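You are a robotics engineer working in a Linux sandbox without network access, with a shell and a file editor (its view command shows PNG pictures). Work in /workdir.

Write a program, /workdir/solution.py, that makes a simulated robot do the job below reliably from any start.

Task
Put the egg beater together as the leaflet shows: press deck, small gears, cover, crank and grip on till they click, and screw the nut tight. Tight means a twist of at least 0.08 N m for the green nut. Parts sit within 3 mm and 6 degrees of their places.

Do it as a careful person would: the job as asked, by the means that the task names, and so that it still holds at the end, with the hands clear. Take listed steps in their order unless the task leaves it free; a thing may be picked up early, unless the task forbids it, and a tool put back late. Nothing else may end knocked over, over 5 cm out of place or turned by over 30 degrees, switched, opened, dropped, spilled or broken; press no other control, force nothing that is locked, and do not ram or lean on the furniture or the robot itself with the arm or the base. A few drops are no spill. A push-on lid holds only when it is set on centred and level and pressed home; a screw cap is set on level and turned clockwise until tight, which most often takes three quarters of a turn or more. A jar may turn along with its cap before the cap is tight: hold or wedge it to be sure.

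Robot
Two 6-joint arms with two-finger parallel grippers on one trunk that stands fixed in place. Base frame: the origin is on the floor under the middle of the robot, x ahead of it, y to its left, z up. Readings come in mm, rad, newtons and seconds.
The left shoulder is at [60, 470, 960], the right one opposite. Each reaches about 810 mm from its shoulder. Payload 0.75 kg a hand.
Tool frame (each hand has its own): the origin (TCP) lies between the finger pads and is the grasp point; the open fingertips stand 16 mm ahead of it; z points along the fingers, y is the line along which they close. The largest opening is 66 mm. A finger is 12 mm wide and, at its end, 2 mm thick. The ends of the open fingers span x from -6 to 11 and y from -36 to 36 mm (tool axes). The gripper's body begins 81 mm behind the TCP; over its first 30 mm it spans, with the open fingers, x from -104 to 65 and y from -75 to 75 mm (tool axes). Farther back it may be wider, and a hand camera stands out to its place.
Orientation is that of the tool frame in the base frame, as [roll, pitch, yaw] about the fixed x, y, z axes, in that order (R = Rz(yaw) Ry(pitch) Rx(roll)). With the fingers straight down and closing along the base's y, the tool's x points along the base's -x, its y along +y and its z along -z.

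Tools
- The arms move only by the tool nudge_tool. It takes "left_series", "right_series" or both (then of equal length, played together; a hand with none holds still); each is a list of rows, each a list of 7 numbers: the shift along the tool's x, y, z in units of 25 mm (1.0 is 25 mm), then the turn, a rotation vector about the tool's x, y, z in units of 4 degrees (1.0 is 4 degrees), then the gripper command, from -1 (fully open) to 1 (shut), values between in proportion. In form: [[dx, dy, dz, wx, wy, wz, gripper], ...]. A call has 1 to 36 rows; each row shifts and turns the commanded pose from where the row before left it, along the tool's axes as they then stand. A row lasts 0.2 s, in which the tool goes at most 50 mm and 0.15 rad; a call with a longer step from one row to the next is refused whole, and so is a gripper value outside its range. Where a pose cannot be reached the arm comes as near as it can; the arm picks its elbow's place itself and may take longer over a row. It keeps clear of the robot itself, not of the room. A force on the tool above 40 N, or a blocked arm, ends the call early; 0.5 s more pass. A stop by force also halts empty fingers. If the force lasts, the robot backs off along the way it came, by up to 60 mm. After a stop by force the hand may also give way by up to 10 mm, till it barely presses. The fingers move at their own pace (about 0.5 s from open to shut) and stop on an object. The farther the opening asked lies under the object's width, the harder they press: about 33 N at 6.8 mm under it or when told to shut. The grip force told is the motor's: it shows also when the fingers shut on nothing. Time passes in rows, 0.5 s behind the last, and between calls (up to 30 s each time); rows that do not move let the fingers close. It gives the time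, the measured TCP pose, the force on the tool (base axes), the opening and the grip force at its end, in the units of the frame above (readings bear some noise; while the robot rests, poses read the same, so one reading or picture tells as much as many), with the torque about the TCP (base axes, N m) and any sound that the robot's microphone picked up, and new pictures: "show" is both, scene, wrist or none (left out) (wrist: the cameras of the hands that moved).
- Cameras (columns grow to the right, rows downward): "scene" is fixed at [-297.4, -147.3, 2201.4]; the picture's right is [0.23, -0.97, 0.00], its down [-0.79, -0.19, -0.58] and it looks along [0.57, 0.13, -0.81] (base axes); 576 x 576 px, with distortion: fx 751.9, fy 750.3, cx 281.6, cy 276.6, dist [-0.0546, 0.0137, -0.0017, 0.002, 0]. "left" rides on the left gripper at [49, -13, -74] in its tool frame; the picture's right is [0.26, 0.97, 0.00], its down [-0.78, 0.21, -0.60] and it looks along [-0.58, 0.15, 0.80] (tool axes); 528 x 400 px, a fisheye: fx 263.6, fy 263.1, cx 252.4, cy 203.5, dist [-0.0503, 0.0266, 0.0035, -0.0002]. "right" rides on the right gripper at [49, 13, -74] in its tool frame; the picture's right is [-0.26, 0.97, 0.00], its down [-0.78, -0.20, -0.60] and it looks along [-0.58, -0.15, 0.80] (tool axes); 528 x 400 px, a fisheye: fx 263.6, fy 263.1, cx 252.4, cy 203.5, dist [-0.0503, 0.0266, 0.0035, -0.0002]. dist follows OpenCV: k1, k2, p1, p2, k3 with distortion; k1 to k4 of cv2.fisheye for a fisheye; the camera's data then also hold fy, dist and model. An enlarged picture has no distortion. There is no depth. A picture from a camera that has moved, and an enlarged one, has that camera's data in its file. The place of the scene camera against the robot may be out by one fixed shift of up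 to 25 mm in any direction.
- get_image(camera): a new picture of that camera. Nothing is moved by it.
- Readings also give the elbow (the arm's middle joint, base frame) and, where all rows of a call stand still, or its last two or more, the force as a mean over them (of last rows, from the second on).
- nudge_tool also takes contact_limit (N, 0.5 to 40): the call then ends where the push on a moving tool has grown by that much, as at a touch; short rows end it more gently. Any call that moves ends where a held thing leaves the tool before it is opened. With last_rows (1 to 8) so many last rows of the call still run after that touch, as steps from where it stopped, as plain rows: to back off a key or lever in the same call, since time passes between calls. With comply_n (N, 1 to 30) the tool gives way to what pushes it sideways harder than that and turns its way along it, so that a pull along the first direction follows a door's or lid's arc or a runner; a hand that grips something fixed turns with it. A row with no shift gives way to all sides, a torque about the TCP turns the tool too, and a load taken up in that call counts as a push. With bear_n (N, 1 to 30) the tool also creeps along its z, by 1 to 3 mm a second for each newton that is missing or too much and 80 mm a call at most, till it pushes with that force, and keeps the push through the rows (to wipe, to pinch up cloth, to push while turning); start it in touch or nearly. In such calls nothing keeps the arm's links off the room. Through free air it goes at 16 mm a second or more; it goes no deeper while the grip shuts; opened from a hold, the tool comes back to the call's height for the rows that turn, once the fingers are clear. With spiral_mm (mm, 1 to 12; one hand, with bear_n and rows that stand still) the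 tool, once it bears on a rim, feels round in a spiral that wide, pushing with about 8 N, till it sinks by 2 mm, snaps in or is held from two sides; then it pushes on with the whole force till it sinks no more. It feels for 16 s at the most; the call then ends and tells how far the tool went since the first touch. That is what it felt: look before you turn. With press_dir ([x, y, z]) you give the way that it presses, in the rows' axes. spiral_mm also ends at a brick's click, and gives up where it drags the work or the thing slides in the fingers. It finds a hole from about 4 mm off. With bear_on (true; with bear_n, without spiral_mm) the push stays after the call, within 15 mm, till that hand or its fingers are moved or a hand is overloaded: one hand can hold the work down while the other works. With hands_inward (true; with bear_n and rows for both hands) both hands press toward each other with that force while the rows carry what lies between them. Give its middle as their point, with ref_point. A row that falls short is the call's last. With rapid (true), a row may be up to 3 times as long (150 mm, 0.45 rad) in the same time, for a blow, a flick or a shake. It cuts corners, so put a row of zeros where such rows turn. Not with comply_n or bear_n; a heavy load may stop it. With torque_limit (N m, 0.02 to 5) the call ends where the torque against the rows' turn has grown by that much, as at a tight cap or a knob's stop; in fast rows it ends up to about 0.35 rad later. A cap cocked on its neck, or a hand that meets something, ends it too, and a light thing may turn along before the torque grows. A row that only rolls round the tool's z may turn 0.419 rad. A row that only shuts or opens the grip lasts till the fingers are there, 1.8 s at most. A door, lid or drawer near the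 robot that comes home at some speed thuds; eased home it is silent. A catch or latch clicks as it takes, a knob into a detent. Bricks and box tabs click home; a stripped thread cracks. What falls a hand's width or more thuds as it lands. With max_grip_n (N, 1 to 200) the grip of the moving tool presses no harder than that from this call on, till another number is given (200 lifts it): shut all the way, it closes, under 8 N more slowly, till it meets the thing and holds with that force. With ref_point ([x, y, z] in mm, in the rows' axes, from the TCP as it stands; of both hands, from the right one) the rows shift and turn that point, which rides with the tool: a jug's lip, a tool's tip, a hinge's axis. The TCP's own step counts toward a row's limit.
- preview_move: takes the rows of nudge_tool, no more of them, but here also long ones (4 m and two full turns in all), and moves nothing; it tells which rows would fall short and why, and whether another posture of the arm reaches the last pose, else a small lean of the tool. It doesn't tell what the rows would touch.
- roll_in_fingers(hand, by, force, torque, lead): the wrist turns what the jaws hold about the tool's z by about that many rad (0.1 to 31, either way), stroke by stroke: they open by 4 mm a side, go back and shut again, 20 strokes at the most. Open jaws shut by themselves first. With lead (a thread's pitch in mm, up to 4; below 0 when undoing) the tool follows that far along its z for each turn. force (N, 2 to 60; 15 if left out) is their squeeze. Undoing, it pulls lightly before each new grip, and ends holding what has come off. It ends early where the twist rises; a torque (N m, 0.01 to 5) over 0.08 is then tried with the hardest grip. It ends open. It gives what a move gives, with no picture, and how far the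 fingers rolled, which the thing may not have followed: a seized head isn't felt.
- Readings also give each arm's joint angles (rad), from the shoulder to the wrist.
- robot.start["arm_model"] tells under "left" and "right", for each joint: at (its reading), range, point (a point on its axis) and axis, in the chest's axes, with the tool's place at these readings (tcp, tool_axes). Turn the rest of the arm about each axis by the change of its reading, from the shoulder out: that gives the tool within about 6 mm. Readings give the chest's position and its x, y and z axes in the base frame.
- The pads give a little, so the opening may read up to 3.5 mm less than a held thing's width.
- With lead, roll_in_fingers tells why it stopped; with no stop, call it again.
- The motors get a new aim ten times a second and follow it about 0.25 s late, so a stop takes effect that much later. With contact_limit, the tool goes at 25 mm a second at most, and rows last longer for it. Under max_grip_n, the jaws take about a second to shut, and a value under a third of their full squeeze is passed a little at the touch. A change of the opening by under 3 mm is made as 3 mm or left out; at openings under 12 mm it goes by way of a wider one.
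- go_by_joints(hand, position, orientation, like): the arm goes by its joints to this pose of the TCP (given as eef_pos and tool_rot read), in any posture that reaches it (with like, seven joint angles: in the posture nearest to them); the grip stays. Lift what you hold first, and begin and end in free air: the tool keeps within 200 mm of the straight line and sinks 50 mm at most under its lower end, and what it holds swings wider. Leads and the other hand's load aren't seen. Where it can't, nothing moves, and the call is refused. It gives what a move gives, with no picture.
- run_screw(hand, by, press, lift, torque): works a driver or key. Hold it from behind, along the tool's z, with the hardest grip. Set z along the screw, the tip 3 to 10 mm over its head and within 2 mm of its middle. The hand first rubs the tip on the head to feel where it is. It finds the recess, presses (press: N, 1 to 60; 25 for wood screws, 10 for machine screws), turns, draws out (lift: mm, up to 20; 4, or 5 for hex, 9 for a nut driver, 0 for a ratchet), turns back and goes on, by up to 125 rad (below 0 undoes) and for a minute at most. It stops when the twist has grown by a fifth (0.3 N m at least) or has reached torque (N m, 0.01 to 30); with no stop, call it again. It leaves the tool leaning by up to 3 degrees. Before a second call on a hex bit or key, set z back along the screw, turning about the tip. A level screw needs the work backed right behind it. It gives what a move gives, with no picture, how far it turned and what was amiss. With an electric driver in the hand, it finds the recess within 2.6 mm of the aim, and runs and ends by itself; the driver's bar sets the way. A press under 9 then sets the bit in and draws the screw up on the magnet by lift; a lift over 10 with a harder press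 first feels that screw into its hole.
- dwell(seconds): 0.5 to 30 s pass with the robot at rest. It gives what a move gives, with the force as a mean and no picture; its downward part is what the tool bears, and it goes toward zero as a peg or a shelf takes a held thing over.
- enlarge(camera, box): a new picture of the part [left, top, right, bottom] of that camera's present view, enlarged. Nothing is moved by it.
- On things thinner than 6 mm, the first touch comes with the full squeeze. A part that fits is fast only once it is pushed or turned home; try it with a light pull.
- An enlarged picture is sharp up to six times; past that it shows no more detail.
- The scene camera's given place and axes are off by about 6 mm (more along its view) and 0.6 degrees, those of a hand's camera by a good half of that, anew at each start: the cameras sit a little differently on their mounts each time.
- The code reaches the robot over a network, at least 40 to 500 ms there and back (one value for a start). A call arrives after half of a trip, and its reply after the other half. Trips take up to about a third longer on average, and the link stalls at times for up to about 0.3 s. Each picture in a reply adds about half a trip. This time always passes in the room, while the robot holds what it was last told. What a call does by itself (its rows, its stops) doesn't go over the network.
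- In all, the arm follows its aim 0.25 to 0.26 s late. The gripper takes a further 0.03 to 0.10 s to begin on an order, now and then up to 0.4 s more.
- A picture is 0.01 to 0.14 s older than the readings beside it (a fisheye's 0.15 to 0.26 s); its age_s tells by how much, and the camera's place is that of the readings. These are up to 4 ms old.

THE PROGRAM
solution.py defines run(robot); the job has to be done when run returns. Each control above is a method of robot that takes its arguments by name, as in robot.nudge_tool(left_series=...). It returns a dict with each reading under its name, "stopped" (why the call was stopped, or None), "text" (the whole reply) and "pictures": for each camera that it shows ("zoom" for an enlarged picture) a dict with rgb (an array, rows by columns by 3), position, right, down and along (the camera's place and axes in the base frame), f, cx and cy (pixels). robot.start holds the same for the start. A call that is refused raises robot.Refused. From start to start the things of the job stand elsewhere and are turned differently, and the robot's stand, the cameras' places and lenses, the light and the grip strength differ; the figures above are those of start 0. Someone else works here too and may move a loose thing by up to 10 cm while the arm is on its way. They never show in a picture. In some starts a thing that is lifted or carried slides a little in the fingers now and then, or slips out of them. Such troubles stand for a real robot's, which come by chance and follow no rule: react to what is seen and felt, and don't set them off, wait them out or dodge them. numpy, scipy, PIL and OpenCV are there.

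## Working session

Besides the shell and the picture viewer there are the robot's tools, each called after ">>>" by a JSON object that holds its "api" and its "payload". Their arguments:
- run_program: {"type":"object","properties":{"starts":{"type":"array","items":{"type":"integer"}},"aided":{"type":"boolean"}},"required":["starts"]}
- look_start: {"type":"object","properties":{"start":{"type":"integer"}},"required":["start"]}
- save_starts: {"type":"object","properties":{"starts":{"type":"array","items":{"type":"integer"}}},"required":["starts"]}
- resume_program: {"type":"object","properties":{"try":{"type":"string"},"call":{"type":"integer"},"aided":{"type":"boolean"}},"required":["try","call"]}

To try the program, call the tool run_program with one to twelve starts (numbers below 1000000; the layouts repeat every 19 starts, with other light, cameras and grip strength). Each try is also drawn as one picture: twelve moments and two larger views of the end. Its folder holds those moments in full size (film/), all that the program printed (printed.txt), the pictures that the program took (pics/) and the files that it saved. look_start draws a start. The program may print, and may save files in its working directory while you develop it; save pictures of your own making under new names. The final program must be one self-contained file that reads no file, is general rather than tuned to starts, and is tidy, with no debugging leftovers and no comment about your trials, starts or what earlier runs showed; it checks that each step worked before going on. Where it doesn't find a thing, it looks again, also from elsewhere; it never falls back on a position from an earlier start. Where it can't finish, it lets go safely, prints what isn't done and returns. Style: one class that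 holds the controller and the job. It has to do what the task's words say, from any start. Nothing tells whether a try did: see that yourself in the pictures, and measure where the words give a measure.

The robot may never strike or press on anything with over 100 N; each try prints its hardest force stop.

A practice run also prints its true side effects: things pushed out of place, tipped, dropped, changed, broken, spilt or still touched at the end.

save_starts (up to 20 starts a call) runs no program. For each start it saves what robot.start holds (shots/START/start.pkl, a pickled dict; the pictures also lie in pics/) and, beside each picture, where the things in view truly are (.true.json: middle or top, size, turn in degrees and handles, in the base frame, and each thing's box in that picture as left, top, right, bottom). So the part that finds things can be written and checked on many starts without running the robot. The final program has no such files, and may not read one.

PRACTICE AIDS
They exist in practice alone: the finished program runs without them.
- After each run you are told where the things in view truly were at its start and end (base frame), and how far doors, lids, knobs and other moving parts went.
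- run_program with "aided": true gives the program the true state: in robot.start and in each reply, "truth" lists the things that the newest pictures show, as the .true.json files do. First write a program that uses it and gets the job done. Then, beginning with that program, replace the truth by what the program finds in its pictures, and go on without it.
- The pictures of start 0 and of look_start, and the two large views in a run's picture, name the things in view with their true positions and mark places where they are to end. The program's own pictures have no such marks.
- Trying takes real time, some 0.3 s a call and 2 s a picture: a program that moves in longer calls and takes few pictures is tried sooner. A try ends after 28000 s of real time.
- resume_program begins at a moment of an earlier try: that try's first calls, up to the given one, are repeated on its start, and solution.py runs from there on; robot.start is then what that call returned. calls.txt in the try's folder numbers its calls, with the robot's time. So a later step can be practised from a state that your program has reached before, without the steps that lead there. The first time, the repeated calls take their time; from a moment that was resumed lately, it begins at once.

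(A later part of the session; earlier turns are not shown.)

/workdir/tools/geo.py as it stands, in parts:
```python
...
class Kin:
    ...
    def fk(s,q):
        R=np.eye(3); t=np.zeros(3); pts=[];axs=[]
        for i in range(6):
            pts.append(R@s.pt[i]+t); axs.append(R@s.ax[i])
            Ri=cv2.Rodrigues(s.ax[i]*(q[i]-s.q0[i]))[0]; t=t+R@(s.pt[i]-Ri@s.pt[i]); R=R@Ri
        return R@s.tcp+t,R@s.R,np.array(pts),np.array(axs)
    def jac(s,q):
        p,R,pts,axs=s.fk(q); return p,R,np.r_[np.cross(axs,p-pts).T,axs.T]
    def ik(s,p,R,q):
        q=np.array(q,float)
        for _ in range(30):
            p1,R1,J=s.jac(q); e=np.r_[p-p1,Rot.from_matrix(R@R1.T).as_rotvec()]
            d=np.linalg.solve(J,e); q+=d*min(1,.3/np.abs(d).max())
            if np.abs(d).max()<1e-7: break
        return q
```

>>> {"api": "run_program", "payload": {"starts": [0]}}

```text
start 0: the program ran to its end; ended at 217 s after 187 calls; force stops 0; side effects: none; picture: runs/004_start0/film.png
truly, at the start (base frame, mm): beating jar middle [547.0, 24.0, 946.0], turned 88.0 degrees; beater whisk middle [410.0, 231.0, 968.0], turned -108.0 degrees; beater whisk middle [387.0, 159.0, 968.0], turned -108.0 degrees; drive gear middle [561.0, -337.0, 923.0], turned -117.0 degrees; gear deck middle [546.0, 201.0, 936.0], turned -73.0 degrees; small gear middle [403.0, -264.0, 909.0], turned 11.0 degrees; small gear middle [468.0, -128.0, 909.0], turned -37.0 degrees; gear cover middle [568.0, -190.0, 916.0], turned -111.0 degrees; crank arm middle [406.0, 19.0, 913.0], turned -123.0 degrees; crank grip middle [499.0, -287.0, 910.0], turned -55.0 degrees; green nut middle [393.0, -164.0, 908.0], turned -50.0 degrees; whisk rack middle [398.0, 195.0,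 914.0], turned -108.0 degrees; oven mode dial middle [319.0, -30.0, 796.0], turned to 0.0 degrees (shut 0.0, open 270.0); leaflet middle [592.0, 474.0, 1033.0], turned -22.0 degrees; oven temperature dial middle [319.0, -370.0, 796.0], turned to 0.0 degrees (shut 0.0, open 260.0)
truly, at the end (base frame, mm): beating jar middle [547.0, 24.0, 946.0], turned 88.0 degrees; beater whisk middle [410.0, 231.0, 968.0], turned -108.0 degrees; beater whisk middle [387.0, 159.0, 968.0], turned -108.0 degrees; drive gear middle [561.0, -337.0, 923.0], turned -117.0 degrees; gear deck middle [546.0, 201.0, 936.0], turned -73.0 degrees; small gear middle [403.0, -264.0, 909.0], turned 11.0 degrees; small gear middle [468.0, -128.0, 909.0], turned -37.0 degrees; gear cover middle [568.0, -190.0, 916.0], turned -111.0 degrees; crank arm middle [406.0, 19.0, 913.0], turned -123.0 degrees; green nut middle [393.0, -164.0, 908.0], turned -50.0 degrees; whisk rack middle [398.0, 195.0, 914.0], turned -108.0 degrees; oven mode dial middle [319.0, -30.0, 796.0], turned to 0.0 degrees (shut 0.0, open 270.0); front middle burner cap middle [775.0, -150.0, 924.0], turned -90.0 degrees; front middle burner crown middle [775.0, -150.0, 915.0], turned -90.0 degrees; oven temperature dial middle [319.0, -370.0, 796.0], turned to 0.0 degrees (shut 0.0, open 260.0); front left burner cap middle [775.0, 140.0, 924.0], turned -90.0 degrees
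truly, parts that move: oven mode dial turns from 0 (shut) to 270 (open) degrees: 0 at the start, 0 to 0 on the way, 0 at the end; oven temperature dial turns from 0 (shut) to 260 (open) degrees: 0 at the start, 0 to 0 on the way, 0 at the end
clock: 2.5
left_eef_pos: [304.2, 181.4, 1140.5]
left_tool_rot: [3.133, -0.009, 3.14]
left_wrist_force: [1.5, -0.2, 0.9]
left_wrist_torque: [0.05, -0.03, -0.02]
left_grip_width: 66.0
left_grasp_force: 0.1
left_joint angles: [0.867, 0.117, 0.0, 1.152, 0.002, 1.885, 0.866]
left_elbow: [120.9, 397.9, 1250.8]
right_eef_pos: [478.9, -103.1, 1070.1]
right_tool_rot: [-3.14, 0.759, -2.419]
right_wrist_force: [-3.4, -3.7, -2.4]
right_wrist_torque: [-0.03, 0.09, 0.0]
right_grip_width: 66.0
right_grasp_force: 0.0
right_joint angles: [0.719, 0.209, 0.0, 1.449, 0.0, 0.726, -0.003]
right_elbow: [151.1, -390.9, 1241.0]
chest position: [0.0, -0.1, 960.2]
chest axes: [[1.0, 0.0, 0.0], [0.0, 1.0, 0.0], [0.0, 0.0, 1.0]]
(array([-1.1, -3.1, -9.9]), array([-1.05,  1.09, -0.04]))
```

```bash
cd /workdir; python3 -c "import matplotlib; print(matplotlib.__version__)"; python3 - <<'EOF'
import pickle,numpy as np
np.set_printoptions(precision=2,suppress=True,linewidth=200)
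L=pickle.load(open('runs/004_start0/log.pkl','rb'))
q0=L[0][1]
for k,(t,qc,q,f,tq) in enumerate(L):
    js=[0,1,3] if k<64 else [2,5] if k<124 else [4]
    c=np.degrees(qc-q0); m=np.degrees(q-q0)
    if k<64: print(f'{c[0]:5.1f}',m[js],(m-c)[js],f, sep='|')
    elif k%2==0: print(f'{c[js[0]]:5.1f}',m[js],(m-c)[js],sep='|')
EOF
```

```text
  0.0|[-0.14  0.3   0.03]|[-0.14  0.3   0.03]|[-3.2, -4.0, -0.5]
  0.0|[-0.11  0.28  0.  ]|[-0.11  0.28  0.  ]|[-3.4, -4.1, -1.6]
  0.0|[-0.1   0.31 -0.01]|[-0.1   0.31 -0.01]|[-3.1, -3.1, -0.3]
  0.0|[-0.09  0.35 -0.02]|[-0.09  0.35 -0.02]|[-2.9, -3.0, -0.8]
  0.2|[ 0.21  0.39 -0.34]|[ 0.01  0.19 -0.54]|[-0.8, -1.4, 1.4]
  0.4|[0.21 0.6  0.6 ]|[-0.19  0.2   0.2 ]|[-0.6, -0.5, 1.9]
  0.6|[0.4  0.82 0.79]|[-0.2   0.22  0.19]|[-1.9, -2.8, -0.3]
  0.8|[0.67 0.8  0.74]|[-0.13 -0.   -0.06]|[0.9, 0.2, 1.3]
  1.0|[0.94 1.2  0.55]|[-0.06  0.2  -0.45]|[-1.5, -2.0, 0.6]
  1.2|[1.18 1.43 0.77]|[-0.02  0.23 -0.43]|[-2.2, -1.7, 0.0]
  1.4|[1.33 1.67 1.08]|[-0.07  0.27 -0.32]|[-3.3, -2.9, -0.8]
  1.6|[1.63 1.86 0.9 ]|[ 0.03  0.26 -0.7 ]|[-0.7, -1.8, 0.2]
  1.8|[1.68 2.26 1.79]|[-0.12  0.46 -0.01]|[-3.6, -3.5, -2.3]
  2.0|[1.88 2.28 1.64]|[-0.12  0.28 -0.36]|[-1.2, -1.8, 1.0]
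  2.2|[1.96 2.39 2.43]|[-0.24  0.19  0.23]|[0.5, -0.1, 0.9]
  2.4|[2.14 2.38 2.44]|[-0.26 -0.02  0.04]|[0.3, 0.4, 1.6]
  2.4|[2.2  2.69 2.58]|[-0.2   0.29  0.18]|[-2.6, -2.4, -1.4]
  2.2|[2.21 2.68 2.58]|[0.01 0.48 0.38]|[-0.6, -0.5, -0.7]
  2.0|[1.95 2.69 2.05]|[-0.05  0.69  0.05]|[1.1, 0.8, 1.0]
  1.8|[1.92 2.72 1.88]|[0.12 0.92 0.08]|[-1.6, -0.5, -0.9]
  1.6|[1.64 2.68 1.82]|[0.04 1.08 0.22]|[-1.1, -0.6, -0.2]
  1.4|[1.51 2.75 1.37]|[ 0.11  1.35 -0.03]|[-0.3, 0.8, -0.4]
  1.2|[1.36 2.72 1.16]|[ 0.16  1.52 -0.04]|[-0.7, -0.6, -1.2]
  1.0|[1.04 2.71 1.32]|[0.04 1.71 0.32]|[0.1, 1.3, -1.3]
  0.8|[0.84 2.68 1.29]|[0.04 1.88 0.49]|[2.0, 1.6, -1.4]
  0.6|[0.76 2.65 0.61]|[0.16 2.05 0.01]|[0.6, 0.8, -0.2]
  0.4|[0.53 2.64 0.15]|[ 0.13  2.24 -0.25]|[1.6, 1.3, -0.8]
  0.2|[0.27 2.58 0.2 ]|[0.07 2.38 0.  ]|[2.3, 1.8, -0.8]
  0.0|[0.01 2.34 0.5 ]|[0.01 2.34 0.5 ]|[2.5, 2.1, -1.1]
 -0.2|[-0.06  2.17 -0.17]|[0.14 2.37 0.03]|[2.1, 2.3, -1.8]
 -0.4|[-0.27  1.89 -0.56]|[ 0.13  2.29 -0.16]|[2.1, 1.0, -0.7]
 -0.6|[-0.42  1.69 -0.55]|[0.18 2.29 0.05]|[4.3, 3.8, 1.1]
 -0.8|[-0.74  1.5  -0.57]|[0.06 2.3  0.23]|[3.5, 2.7, -0.7]
 -1.0|[-0.92  1.41 -0.81]|[0.08 2.41 0.19]|[0.6, 0.9, -3.0]
 -1.2|[-1.02  1.17 -1.59]|[ 0.18  2.37 -0.39]|[2.0, 1.8, -1.9]
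 -1.4|[-1.33  0.87 -1.3 ]|[0.07 2.27 0.1 ]|[3.8, 3.3, 0.6]
 -1.6|[-1.52  0.57 -1.73]|[ 0.08  2.17 -0.13]|[4.2, 3.4, 0.8]
 -1.8|[-1.72  0.44 -1.72]|[0.08 2.24 0.08]|[3.2, 2.3, -0.7]
 -2.0|[-1.92  0.27 -1.72]|[0.08 2.27 0.28]|[1.4, 1.8, -1.9]
 -2.2|[-1.99 -0.07 -2.38]|[ 0.21  2.13 -0.18]|[3.5, 2.6, 0.0]
 -2.4|[-2.34 -0.21 -2.02]|[0.06 2.19 0.38]|[2.2, 2.3, -1.2]
 -2.4|[-2.35 -0.22 -2.01]|[0.05 2.18 0.39]|[1.9, 2.5, -1.2]
 -2.2|[-2.2  -0.38 -2.58]|[ 0.    1.82 -0.38]|[3.7, 3.7, 1.2]
 -2.0|[-2.   -0.39 -2.38]|[ 0.    1.61 -0.38]|[3.0, 2.4, -0.5]
 -1.8|[-1.85 -0.38 -2.09]|[-0.05  1.42 -0.29]|[-1.0, -2.2, -1.6]
 -1.6|[-1.51 -0.4  -2.43]|[ 0.09  1.2  -0.83]|[1.3, -0.1, 0.2]
 -1.4|[-1.39 -0.43 -1.79]|[ 0.01  0.97 -0.39]|[0.3, -0.2, 0.6]
 -1.2|[-1.2  -0.43 -1.75]|[ 0.    0.77 -0.55]|[0.0, -0.3, 0.3]
 -1.0|[-1.12 -0.43 -1.15]|[-0.12  0.57 -0.15]|[-1.1, 0.0, 0.3]
 -0.8|[-0.93 -0.41 -1.07]|[-0.13  0.39 -0.27]|[-4.2, -4.1, -2.5]
 -0.6|[-0.67 -0.37 -1.04]|[-0.07  0.23 -0.44]|[-1.9, -2.7, 0.4]
 -0.4|[-0.5  -0.22 -0.79]|[-0.1   0.18 -0.39]|[-1.3, -2.0, 1.2]
 -0.2|[-0.34  0.06 -0.53]|[-0.14  0.26 -0.33]|[-2.0, -1.4, -0.4]
  0.0|[-0.21  0.07 -0.24]|[-0.21  0.07 -0.24]|[0.3, -0.4, 0.9]
  0.2|[-0.16  0.47  0.49]|[-0.36  0.27  0.29]|[-1.7, -2.2, -0.3]
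  0.4|[0.2  0.61 0.25]|[-0.2   0.21 -0.15]|[0.0, -2.8, 0.1]
  0.6|[ 0.54  0.79 -0.11]|[-0.06  0.19 -0.71]|[0.3, -0.5, 1.5]
  0.8|[0.53 1.14 0.65]|[-0.27  0.34 -0.15]|[-2.6, -2.3, -1.0]
  1.0|[0.89 1.22 0.74]|[-0.11  0.22 -0.26]|[-1.5, -1.5, -0.2]
  1.0|[0.9  1.23 0.93]|[-0.1   0.23 -0.07]|[-1.5, -0.9, 2.1]
  1.0|[0.91 1.25 0.92]|[-0.09  0.25 -0.08]|[-0.6, -0.8, 1.5]
  1.0|[0.95 1.3  0.88]|[-0.05  0.3  -0.12]|[-0.2, -0.9, 1.0]
  1.0|[0.98 1.47 0.85]|[-0.02  0.47 -0.15]|[-1.1, 0.5, 0.3]
  1.0|[0.98 1.48 0.85]|[-0.02  0.48 -0.15]|[-0.7, -1.5, 0.3]
  0.2|[0.37 0.12]|[ 0.17 -0.08]
  0.6|[0.75 0.53]|[ 0.15 -0.07]
  1.0|[1.01 0.53]|[ 0.01 -0.47]
  1.4|[1.34 1.31]|[-0.06 -0.09]
  1.8|[1.8  1.94]|[0.   0.14]
  2.2|[2.42 2.01]|[ 0.22 -0.19]
  2.4|[2.76 2.4 ]|[0.36 0.  ]
  2.0|[2.7  2.32]|[0.7  0.32]
  1.6|[2.25 1.98]|[0.65 0.38]
  1.2|[1.61 1.41]|[0.41 0.21]
  0.8|[1.44 1.29]|[0.64 0.49]
  0.4|[0.75 0.8 ]|[0.35 0.4 ]
  0.0|[0.74 0.25]|[0.74 0.25]
 -0.4|[ 0.43 -0.09]|[0.83 0.31]
 -0.8|[-0.01 -0.91]|[ 0.79 -0.11]
 -1.2|[-0.94 -1.12]|[0.26 0.08]
 -1.6|[-1.37 -1.7 ]|[ 0.23 -0.1 ]
 -2.0|[-1.49 -1.51]|[0.51 0.49]
 -2.4|[-1.83 -2.32]|[0.57 0.08]
 -2.2|[-1.86 -2.21]|[ 0.34 -0.01]
 -1.8|[-1.64 -2.11]|[ 0.16 -0.31]
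 -1.4|[-1.1  -1.53]|[ 0.3  -0.13]
 -1.0|[-0.99 -1.45]|[ 0.01 -0.45]
 -0.6|[-0.19 -0.84]|[ 0.41 -0.24]
 -0.2|[-0.3  -0.27]|[-0.1  -0.07]
  0.2|[ 0.37 -0.03]|[ 0.17 -0.23]
  0.6|[0.48 0.66]|[-0.12  0.06]
  1.0|[1.38 0.59]|[ 0.38 -0.41]
  1.0|[1.43 0.72]|[ 0.43 -0.28]
  1.0|[1.49 1.33]|[0.49 0.33]
  0.1|[-0.2]|[-0.32]
  0.4|[0.08]|[-0.28]
  0.6|[0.95]|[0.35]
  0.8|[0.87]|[0.03]
  1.1|[0.89]|[-0.19]
  1.3|[1.31]|[-0.01]
  1.4|[1.29]|[-0.15]
  1.2|[1.24]|[0.04]
  1.0|[1.42]|[0.46]
  0.7|[1.19]|[0.47]
  0.5|[1.1]|[0.62]
  0.2|[0.86]|[0.62]
  0.0|[0.33]|[0.33]
 -0.2|[0.34]|[0.58]
 -0.5|[-0.1]|[0.38]
 -0.7|[-0.49]|[0.23]
 -1.0|[-0.54]|[0.42]
 -1.2|[-0.78]|[0.42]
 -1.4|[-0.79]|[0.65]
 -1.3|[-0.77]|[0.55]
 -1.1|[-0.75]|[0.33]
 -0.8|[-1.16]|[-0.32]
 -0.6|[-0.63]|[-0.03]
 -0.4|[-0.69]|[-0.33]
 -0.1|[-0.47]|[-0.35]
  0.1|[-0.06]|[-0.18]
  0.4|[-0.02]|[-0.38]
  0.6|[0.37]|[-0.23]
  0.6|[0.39]|[-0.21]
  0.6|[0.45]|[-0.15]Traceback (most recent call last):
  File "<string>", line 1, in <module>
    import matplotlib; print(matplotlib.__version__)
    ^^^^^^^^^^^^^^^^^
ModuleNotFoundError: No module named 'matplotlib'
```

```bash
cd /workdir; python3 - <<'EOF'
import pickle,numpy as np,sys
sys.path.insert(0,'tools')
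from geo import *
np.set_printoptions(precision=2,suppress=True,linewidth=200)
L=pickle.load(open('runs/004_start0/log.pkl','rb'))
K=Kin(pickle.load(open('shots/0/start.pkl','rb'))['arm_model']['right'])
q0=L[0][1]
for k,(t,qc,q,f,tq) in enumerate(L):
    if k<20 or 60<k<85 or 124<k<140:
        p,R,_,ax=K.fk(q); pc,Rc,_,_=K.fk(qc); y=ax[1]; x=np.cross(y,[0,0,1]); F=np.c_[x,y,[0,0,1]]
        print(k,t,(p-pc)@F,np.degrees(Rot.from_matrix(Rc.T@R).as_rotvec()),np.degrees(q-qc))
EOF
```

```text
0 3.5 [-2.47 -1.3  -9.6 ] [ 0.08  1.4  -0.02] [-0.14  0.3   0.77  0.03  0.33 -0.14]
1 4.5 [-2.27 -1.07 -9.2 ] [ 0.08  1.28 -0.02] [-0.11  0.28  0.78  0.    0.23 -0.1 ]
2 5.4 [-2.06 -0.98 -9.  ] [ 0.08  1.28 -0.02] [-0.1   0.31  0.69 -0.01  0.28 -0.08]
3 6.4 [-1.85 -0.9  -8.8 ] [ 0.08  1.28 -0.02] [-0.09  0.35  0.6  -0.02  0.34 -0.06]
4 7.6 [-1.13 -1.11 -6.45] [ 0.35  0.68 -0.02] [ 0.01  0.19  0.65 -0.54 -0.16  0.39]
5 8.6 [-1.24 -1.38 -6.19] [0.01 0.77 0.18] [-0.19  0.2   0.55  0.2   0.02 -0.1 ]
6 9.6 [-0.98 -1.56 -6.34] [0.02 0.68 0.09] [-0.2   0.22  0.59  0.19 -0.13 -0.2 ]
7 10.6 [-1.51 -1.43 -4.59] [ 0.13  0.48 -0.08] [-0.13 -0.    0.66 -0.06 -0.18 -0.14]
8 11.6 [-1.37 -1.63 -6.23] [0.35 0.79 0.05] [-0.06  0.2   0.54 -0.45  0.05  0.34]
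9 12.5 [-1.31 -1.19 -6.08] [ 0.31  0.82 -0.03] [-0.02  0.23  0.46 -0.43  0.13  0.27]
10 13.7 [-1.13 -1.39 -6.83] [ 0.27  0.79 -0.12] [-0.07  0.27  0.56 -0.32 -0.04  0.06]
11 14.7 [-1.37 -1.33 -6.57] [ 0.46  0.87 -0.07] [ 0.03  0.26  0.49 -0.7   0.12  0.46]
12 15.7 [-0.75 -1.24 -8.42] [0.11 0.94 0.02] [-0.12  0.46  0.53 -0.01 -0.04 -0.08]
13 16.7 [-1.28 -1.97 -6.77] [ 0.34  0.85 -0.02] [-0.12  0.28  0.5  -0.36  0.07  0.15]
14 17.7 [-0.98 -1.83 -5.52] [0.03 0.58 0.1 ] [-0.24  0.19  0.52  0.23 -0.12 -0.27]
15 18.6 [-1.06 -2.55 -4.07] [ 0.17  0.21 -0.05] [-0.26 -0.02  0.71  0.04 -0.47 -0.29]
16 19.6 [-1.23 -1.57 -6.87] [0.04 0.83 0.16] [-0.2   0.29  0.52  0.18  0.02 -0.15]
17 20.6 [-0.98  0.93 -9.02] [-0.22  1.04  0.17] [ 0.01  0.48  0.58  0.38 -0.02 -0.14]
18 21.7 [ -0.62  -0.39 -10.97] [0.03 1.25 0.17] [-0.05  0.69  0.55  0.05  0.    0.06]
19 22.7 [  0.02   1.33 -13.02] [-0.09  1.39  0.26] [ 0.12  0.92  0.55  0.08 -0.08  0.25]
61 65.1 [-0.84 -0.75 -5.93] [0.12 0.79 0.05] [-0.05  0.3   0.35 -0.12  0.14  0.1 ]
62 76.9 [-0.36 -0.52 -7.33] [0.12 0.9  0.05] [-0.02  0.47  0.32 -0.15  0.11  0.14]
63 77.9 [-0.36 -0.52 -7.43] [0.12 0.9  0.05] [-0.02  0.48  0.33 -0.15  0.1   0.14]
64 78.9 [ 0.08 -0.24 -6.21] [ 0.01  0.76 -0.02] [-0.03  0.48  0.17  0.04  0.12 -0.08]
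65 79.9 [ 0.32 -0.04 -4.88] [ 0.01  0.56 -0.22] [-0.01  0.41  0.1   0.01  0.05 -0.24]
66 80.8 [ 0.42  0.   -5.56] [ 0.07  0.58 -0.17] [ 0.03  0.46  0.15 -0.11 -0.03 -0.07]
67 81.9 [ 0.54  0.05 -6.14] [-0.01  0.54 -0.07] [-0.    0.48  0.26  0.04 -0.19 -0.11]
68 82.9 [ 1.07  0.26 -4.92] [-0.15  0.45 -0.22] [-0.04  0.52  0.01  0.28 -0.07 -0.47]
69 83.9 [ 1.27  0.1  -4.31] [-0.09  0.35  0.08] [-0.03  0.5  -0.04  0.19 -0.11 -0.09]
70 84.9 [ 0.84 -0.02 -3.99] [-0.02  0.43 -0.02] [-0.02  0.45 -0.06  0.06  0.05 -0.09]
71 85.9 [ 0.32  0.5  -6.08] [-0.12  0.74 -0.11] [-0.    0.54  0.08  0.22  0.13 -0.29]
72 86.9 [ 0.99 -0.35 -5.37] [0.11 0.52 0.07] [-0.01  0.56  0.   -0.11 -0.03  0.14]
73 87.8 [ 0.49 -0.12 -6.76] [ 0.1   0.5  -0.13] [ 0.02  0.49  0.39 -0.12 -0.38 -0.03]
74 88.8 [ 0.71  0.   -6.26] [ 0.03  0.52 -0.19] [ 0.    0.53  0.22 -0.01 -0.23 -0.19]
75 89.9 [-0.04 -0.35 -8.06] [0.02 0.7  0.02] [-0.06  0.52  0.51  0.09 -0.33 -0.1 ]
76 90.9 [-0.42  0.13 -8.36] [-0.02  0.98  0.13] [-0.02  0.58  0.36  0.13  0.04  0.  ]
77 92.1 [-1.47 -0.31 -9.86] [0.07 1.3  0.16] [-0.04  0.56  0.53  0.04  0.22  0.08]
78 93.1 [ -1.54  -0.57 -11.06] [0.19 1.34 0.22] [-0.02  0.59  0.7  -0.17  0.06  0.32]
79 94.1 [ -1.98  -0.49 -12.27] [0.26 1.5  0.03] [ 0.02  0.6   0.83 -0.32  0.07  0.27]
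80 95.0 [ -1.9   -0.46 -11.38] [0.21 1.53 0.22] [ 0.01  0.6   0.65 -0.22  0.28  0.38]
81 96.0 [ -2.18  -0.51 -11.49] [0.25 1.63 0.07] [ 0.02  0.59  0.64 -0.31  0.41  0.31]
82 97.0 [ -1.89  -0.4  -10.71] [0.14 1.67 0.14] [-0.01  0.63  0.41 -0.12  0.62  0.21]
83 98.0 [ -2.23  -0.39 -11.82] [ 0.13  1.77 -0.01] [-0.02  0.63  0.58 -0.1   0.56  0.04]
84 99.0 [ -1.57  -0.33 -11.14] [0.21 1.45 0.26] [ 0.03  0.59  0.64 -0.29  0.22  0.49]
125 150.3 [  0.03  -0.67 -12.05] [0.39 1.12 0.02] [ 0.08  0.79  0.68 -0.61 -0.34  0.52]
126 151.3 [  0.33  -0.68 -11.77] [0.33 1.12 0.02] [ 0.05  0.84  0.56 -0.49 -0.28  0.41]
127 152.3 [  0.57  -0.62 -11.49] [0.33 1.   0.02] [ 0.06  0.83  0.58 -0.5  -0.4   0.43]
128 153.3 [ -1.39   1.04 -13.1 ] [-0.07  1.75 -0.2 ] [ 0.08  0.82  0.57  0.1   0.35 -0.23]
129 154.3 [ -1.01   0.97 -12.52] [-0.08  1.63 -0.2 ] [ 0.07  0.83  0.51  0.11  0.29 -0.24]
130 155.2 [ -0.55   0.83 -12.04] [-0.08  1.39 -0.2 ] [ 0.06  0.8   0.56  0.12  0.03 -0.27]
131 156.2 [ -0.23   0.54 -11.66] [-0.08  1.27 -0.2 ] [ 0.02  0.8   0.54  0.16 -0.07 -0.32]
132 157.2 [  0.16   0.47 -11.38] [-0.08  1.15 -0.2 ] [ 0.01  0.82  0.52  0.17 -0.19 -0.34]
133 158.2 [ -0.31   0.36 -11.6 ] [-0.12  1.38 -0.24] [-0.03  0.84  0.44  0.26  0.1  -0.46]
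134 159.2 [  0.08   0.28 -11.32] [-0.12  1.26 -0.24] [-0.04  0.85  0.42  0.27 -0.01 -0.48]
135 160.2 [  0.33   0.21 -11.05] [-0.12  1.14 -0.24] [-0.05  0.84  0.44  0.28 -0.14 -0.49]
136 161.2 [  0.33   0.21 -11.15] [-0.12  1.14 -0.24] [-0.05  0.84  0.45  0.28 -0.15 -0.49]
137 162.1 [ -0.06   0.28 -11.62] [-0.12  1.26 -0.24] [-0.04  0.83  0.5   0.27 -0.08 -0.48]
138 163.1 [ -0.37   0.28 -11.9 ] [-0.12  1.38 -0.24] [-0.04  0.83  0.5   0.27  0.04 -0.48]
139 164.1 [ -0.61   0.22 -12.08] [-0.12  1.5  -0.24] [-0.05  0.84  0.47  0.28  0.19 -0.49]
```

```bash
cd /workdir; python3 - <<'EOF'
import pickle,numpy as np,sys
sys.path.insert(0,'tools')
from geo import *
np.set_printoptions(precision=3,suppress=True,linewidth=200)
L=pickle.load(open('runs/004_start0/log.pkl','rb'))
K=Kin(pickle.load(open('shots/0/start.pkl','rb'))['arm_model']['right'])
D=[];T=[]
for k,(t,qc,q,f,tq) in enumerate(L):
    p,R,J=K.jac(q); J[:3]/=1000; D.append(q-qc); T.append(J.T@np.r_[f,tq])
D=np.array(D);T=np.array(T)
for j in range(6):
    print(j,np.polyfit(D[:,j],T[:,j],1),np.corrcoef(D[:,j],T[:,j])[0,1],T[:,j].std(),T[:,j].min(),T[:,j].max())
for k in range(0,62,3): print(np.degrees(D[k]),T[k])
L=pickle.load(open('runs/003_start0/log.pkl','rb'))
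for h in ('right','left'):
  K=Kin(L['start']['arm_model'][h])
  for e in L['log']:
    if e['tag']!=h: continue
    s=e['state']; q=np.array(s[h+'_joint angles'])[[0,1,3,4,5,6]]; p,R,J=K.jac(q); J[:3]/=1000
    print(h,np.degrees(q-K.ik(*e['cmd'][h],q)),J.T@np.r_[s[h+'_wrist_force'],s[h+'_wrist_torque']])
EOF
```

```text
0 [35.331 -0.005] 0.1623759893906354 0.30482289413085745 -1.1403999999999992 0.7064099999999998
1 [33.122 -0.492] 0.5447728033320117 0.5728981754469339 -1.2232238098770196 1.7036701452896414
2 [121.149  -0.724] 0.4918335816735004 0.8803825170727303 -1.5540794673603473 2.030291081349786
3 [ 5.293 -0.008] 0.320850082659632 0.07018722689751768 -0.2240384510443502 0.13756024721160526
4 [37.094  0.016] 0.3711321984253788 0.4768948927224805 -0.8510805148613767 1.1386567710021687
5 [-0.195 -0.005] -0.038383312838287005 0.024690027397572367 -0.0679003095949452 0.05518040219577045
[-0.14   0.296  0.773  0.032  0.329 -0.142] [-0.54  -0.162  1.195 -0.081  0.914  0.053]
[-0.087  0.351  0.595 -0.023  0.337 -0.062] [-0.17   0.07   1.142 -0.024  0.798  0.001]
[-0.203  0.22   0.59   0.187 -0.128 -0.199] [-0.495 -0.251  0.631 -0.137  0.448  0.006]
[-0.021  0.228  0.464 -0.432  0.125  0.268] [ 0.147 -0.286  0.486 -0.027  0.403 -0.046]
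[-0.123  0.461  0.527 -0.011 -0.04  -0.082] [-0.025  0.73   1.819 -0.03   0.959 -0.012]
[-0.263 -0.022  0.715  0.039 -0.471 -0.288] [ 0.074 -0.756 -0.683  0.042 -0.186 -0.002]
[-0.053  0.689  0.555  0.054  0.005  0.06 ] [-0.094 -0.335 -0.574  0.028 -0.227  0.026]
[ 0.105  1.351  0.409 -0.034  0.457  0.005] [ 0.463  0.317  0.174  0.078  0.07  -0.03 ]
[ 0.039  1.88   0.498  0.487 -0.011 -0.276] [-0.127  1.113  0.222  0.024 -0.101  0.054]
[0.073 2.384 0.385 0.005 0.319 0.119] [-0.135  0.792 -0.118 -0.046 -0.252  0.005]
[ 0.129  2.286  0.391 -0.157  0.322  0.032] [-0.339  0.493 -0.219 -0.068 -0.355  0.004]
[ 0.083  2.406  0.277  0.186  0.396 -0.079] [0.148 1.704 1.035 0.039 0.17  0.01 ]
[ 0.082  2.171  0.355 -0.132  0.109  0.193] [-0.004  0.192 -1.226  0.    -0.851 -0.003]
[ 0.21   2.13   0.327 -0.182  0.238  0.147] [-0.124  0.494 -0.734 -0.004 -0.637  0.038]
[ 0.002  1.815  0.381 -0.383  0.148  0.163] [ 0.327  0.096 -1.234  0.082 -0.773  0.011]
[ 0.093  1.198  0.412 -0.832  0.397  0.691] [-0.501  0.086 -0.154 -0.115 -0.069  0.002]
[-0.122  0.567  0.461 -0.148  0.043  0.095] [ 0.394 -0.101  0.172  0.065  0.242 -0.022]
[-0.104  0.18   0.303 -0.391  0.339  0.218] [-0.383 -0.797 -0.009 -0.149  0.304 -0.036]
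[-0.358  0.275  0.328  0.294  0.31  -0.377] [-0.296 -0.269  0.46  -0.119  0.303 -0.034]
[-0.268  0.338  0.318 -0.15   0.226 -0.117] [ 0.039  0.09   0.935 -0.065  0.539 -0.06 ]
[-0.089  0.246  0.424 -0.077  0.12   0.036] [-0.113 -0.826 -0.364 -0.076  0.055 -0.029]
right [ 0.258  0.187  1.035 -1.059 -0.066  0.165] [-0.244  0.679  1.57  -0.164  1.38   0.055]
right [ 0.662  2.027  0.648 -0.643 -0.301  0.104] [ 0.382  0.664  0.115  0.187 -0.359 -0.046]
right [ 0.219 -0.218  1.461 -0.916 -0.434  0.24 ] [ 0.031  0.911  1.411 -0.026  0.931  0.056]
right [ 0.789  1.372  0.248 -0.986 -0.512 -0.106] [-0.062  0.139 -1.674 -0.125 -1.396 -0.019]
right [ 0.041  0.112  1.007 -0.58   0.118  0.245] [-1.296  1.541  2.612 -0.346  1.953  0.01 ]
right [ 0.498  1.446  0.207 -0.852 -0.517  0.383] [-0.167  0.04  -1.771 -0.07  -1.454  0.016]
right [ 0.468 -0.081  0.978 -0.896 -0.11   0.243] [-0.144  0.732  1.943  0.033  1.076 -0.046]
right [ 0.596 -0.253  0.92  -0.723 -0.381  0.364] [-0.242  1.077  2.043 -0.11   1.015  0.031]
right [ 0.338 -0.318  1.979 -0.845 -0.744  0.675] [-0.036  0.941  2.232  0.019  1.802  0.031]
right [ 0.572  1.384 -0.248 -0.938  0.283  0.435] [ 0.211  0.01  -1.469  0.188 -0.945  0.016]
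right [ 0.403  0.387 -0.369 -0.595 -0.091  0.098] [-0.094 -0.697 -1.073  0.013 -0.228  0.008]
right [ 0.211  0.256  0.656 -0.918 -0.232  0.036] [0.353 0.735 1.914 0.214 1.437 0.002]
right [ 0.329  1.267  0.587 -0.573 -0.255 -0.319] [-0.253  1.033  0.922 -0.059  0.254 -0.012]
right [ 0.101  0.457  0.327 -0.882  0.458  0.401] [-0.026  1.231  2.363  0.115  1.872  0.032]
right [ 0.537  1.66   0.057 -0.824 -0.191 -0.062] [ 0.073  0.577  0.312 -0.008 -0.128  0.013]
right [ 0.097  1.391  0.348 -0.701 -0.199 -0.159] [-0.089 -0.602 -1.96  -0.02  -1.255 -0.001]
left [-0.438 -1.028  1.096  0.359  0.015 -0.204] [-0.054  0.71   2.326  0.041  1.635 -0.018]
left [ 0.046 -0.939  1.728  0.056 -0.745  0.045] [ 0.163  1.003  2.479 -0.036  2.015  0.007]
left [-0.146 -0.099  0.069 -0.191  0.454  0.132] [ 0.46   1.237  2.593 -0.104  2.229 -0.015]
left [-0.229  1.77   0.327  0.15  -0.184 -0.446] [ 0.056  0.621 -0.218  0.055 -0.64   0.02 ]
left [-0.324  2.132 -0.498  0.492  0.064 -0.396] [ 0.218  0.606 -0.457  0.092 -0.972 -0.001]
left [-0.313 -0.789  0.679  0.147  0.222 -0.206] [-0.085  1.34   2.598 -0.073  2.063  0.037]
left [-0.116  1.526 -0.133  0.558  0.456 -0.339] [ 0.056  0.821 -0.396  0.103 -0.851  0.042]
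left [-0.007 -0.739  0.217 -0.017 -0.267 -0.306] [-0.204 -0.749 -0.741 -0.12  -0.301 -0.009]
left [-0.028  1.377  0.196  0.343 -0.391 -0.441] [ 0.261 -1.048 -2.505  0.168 -1.631 -0.008]
left [-0.055 -0.913  1.11   0.163  0.196 -0.018] [-0.019  1.448  2.828  0.127  2.268  0.001]
left [-0.101  1.139 -0.101 -0.099  0.266  0.099] [-0.139  0.951  1.124 -0.039  0.505  0.023]
left [0.07  0.834 0.034 0.036 0.225 0.068] [ 0.251  0.694  0.416  0.055  0.017 -0.012]
left [-0.292  1.104 -0.186  0.319  0.286 -0.729] [ 0.483 -0.164 -2.023  0.257 -1.361 -0.008]
left [-0.271 -0.862  0.369  0.509  0.242 -0.643] [-0.346 -0.547  0.411 -0.117  0.68  -0.014]
left [-0.059 -0.415 -0.098  0.555  0.504 -0.238] [ 0.236  1.365  2.787  0.218  2.129 -0.013]
left [ 0.054  0.396  0.266  0.228  0.144 -0.09 ] [ 0.292  1.786  2.626  0.125  1.756 -0.005]
```

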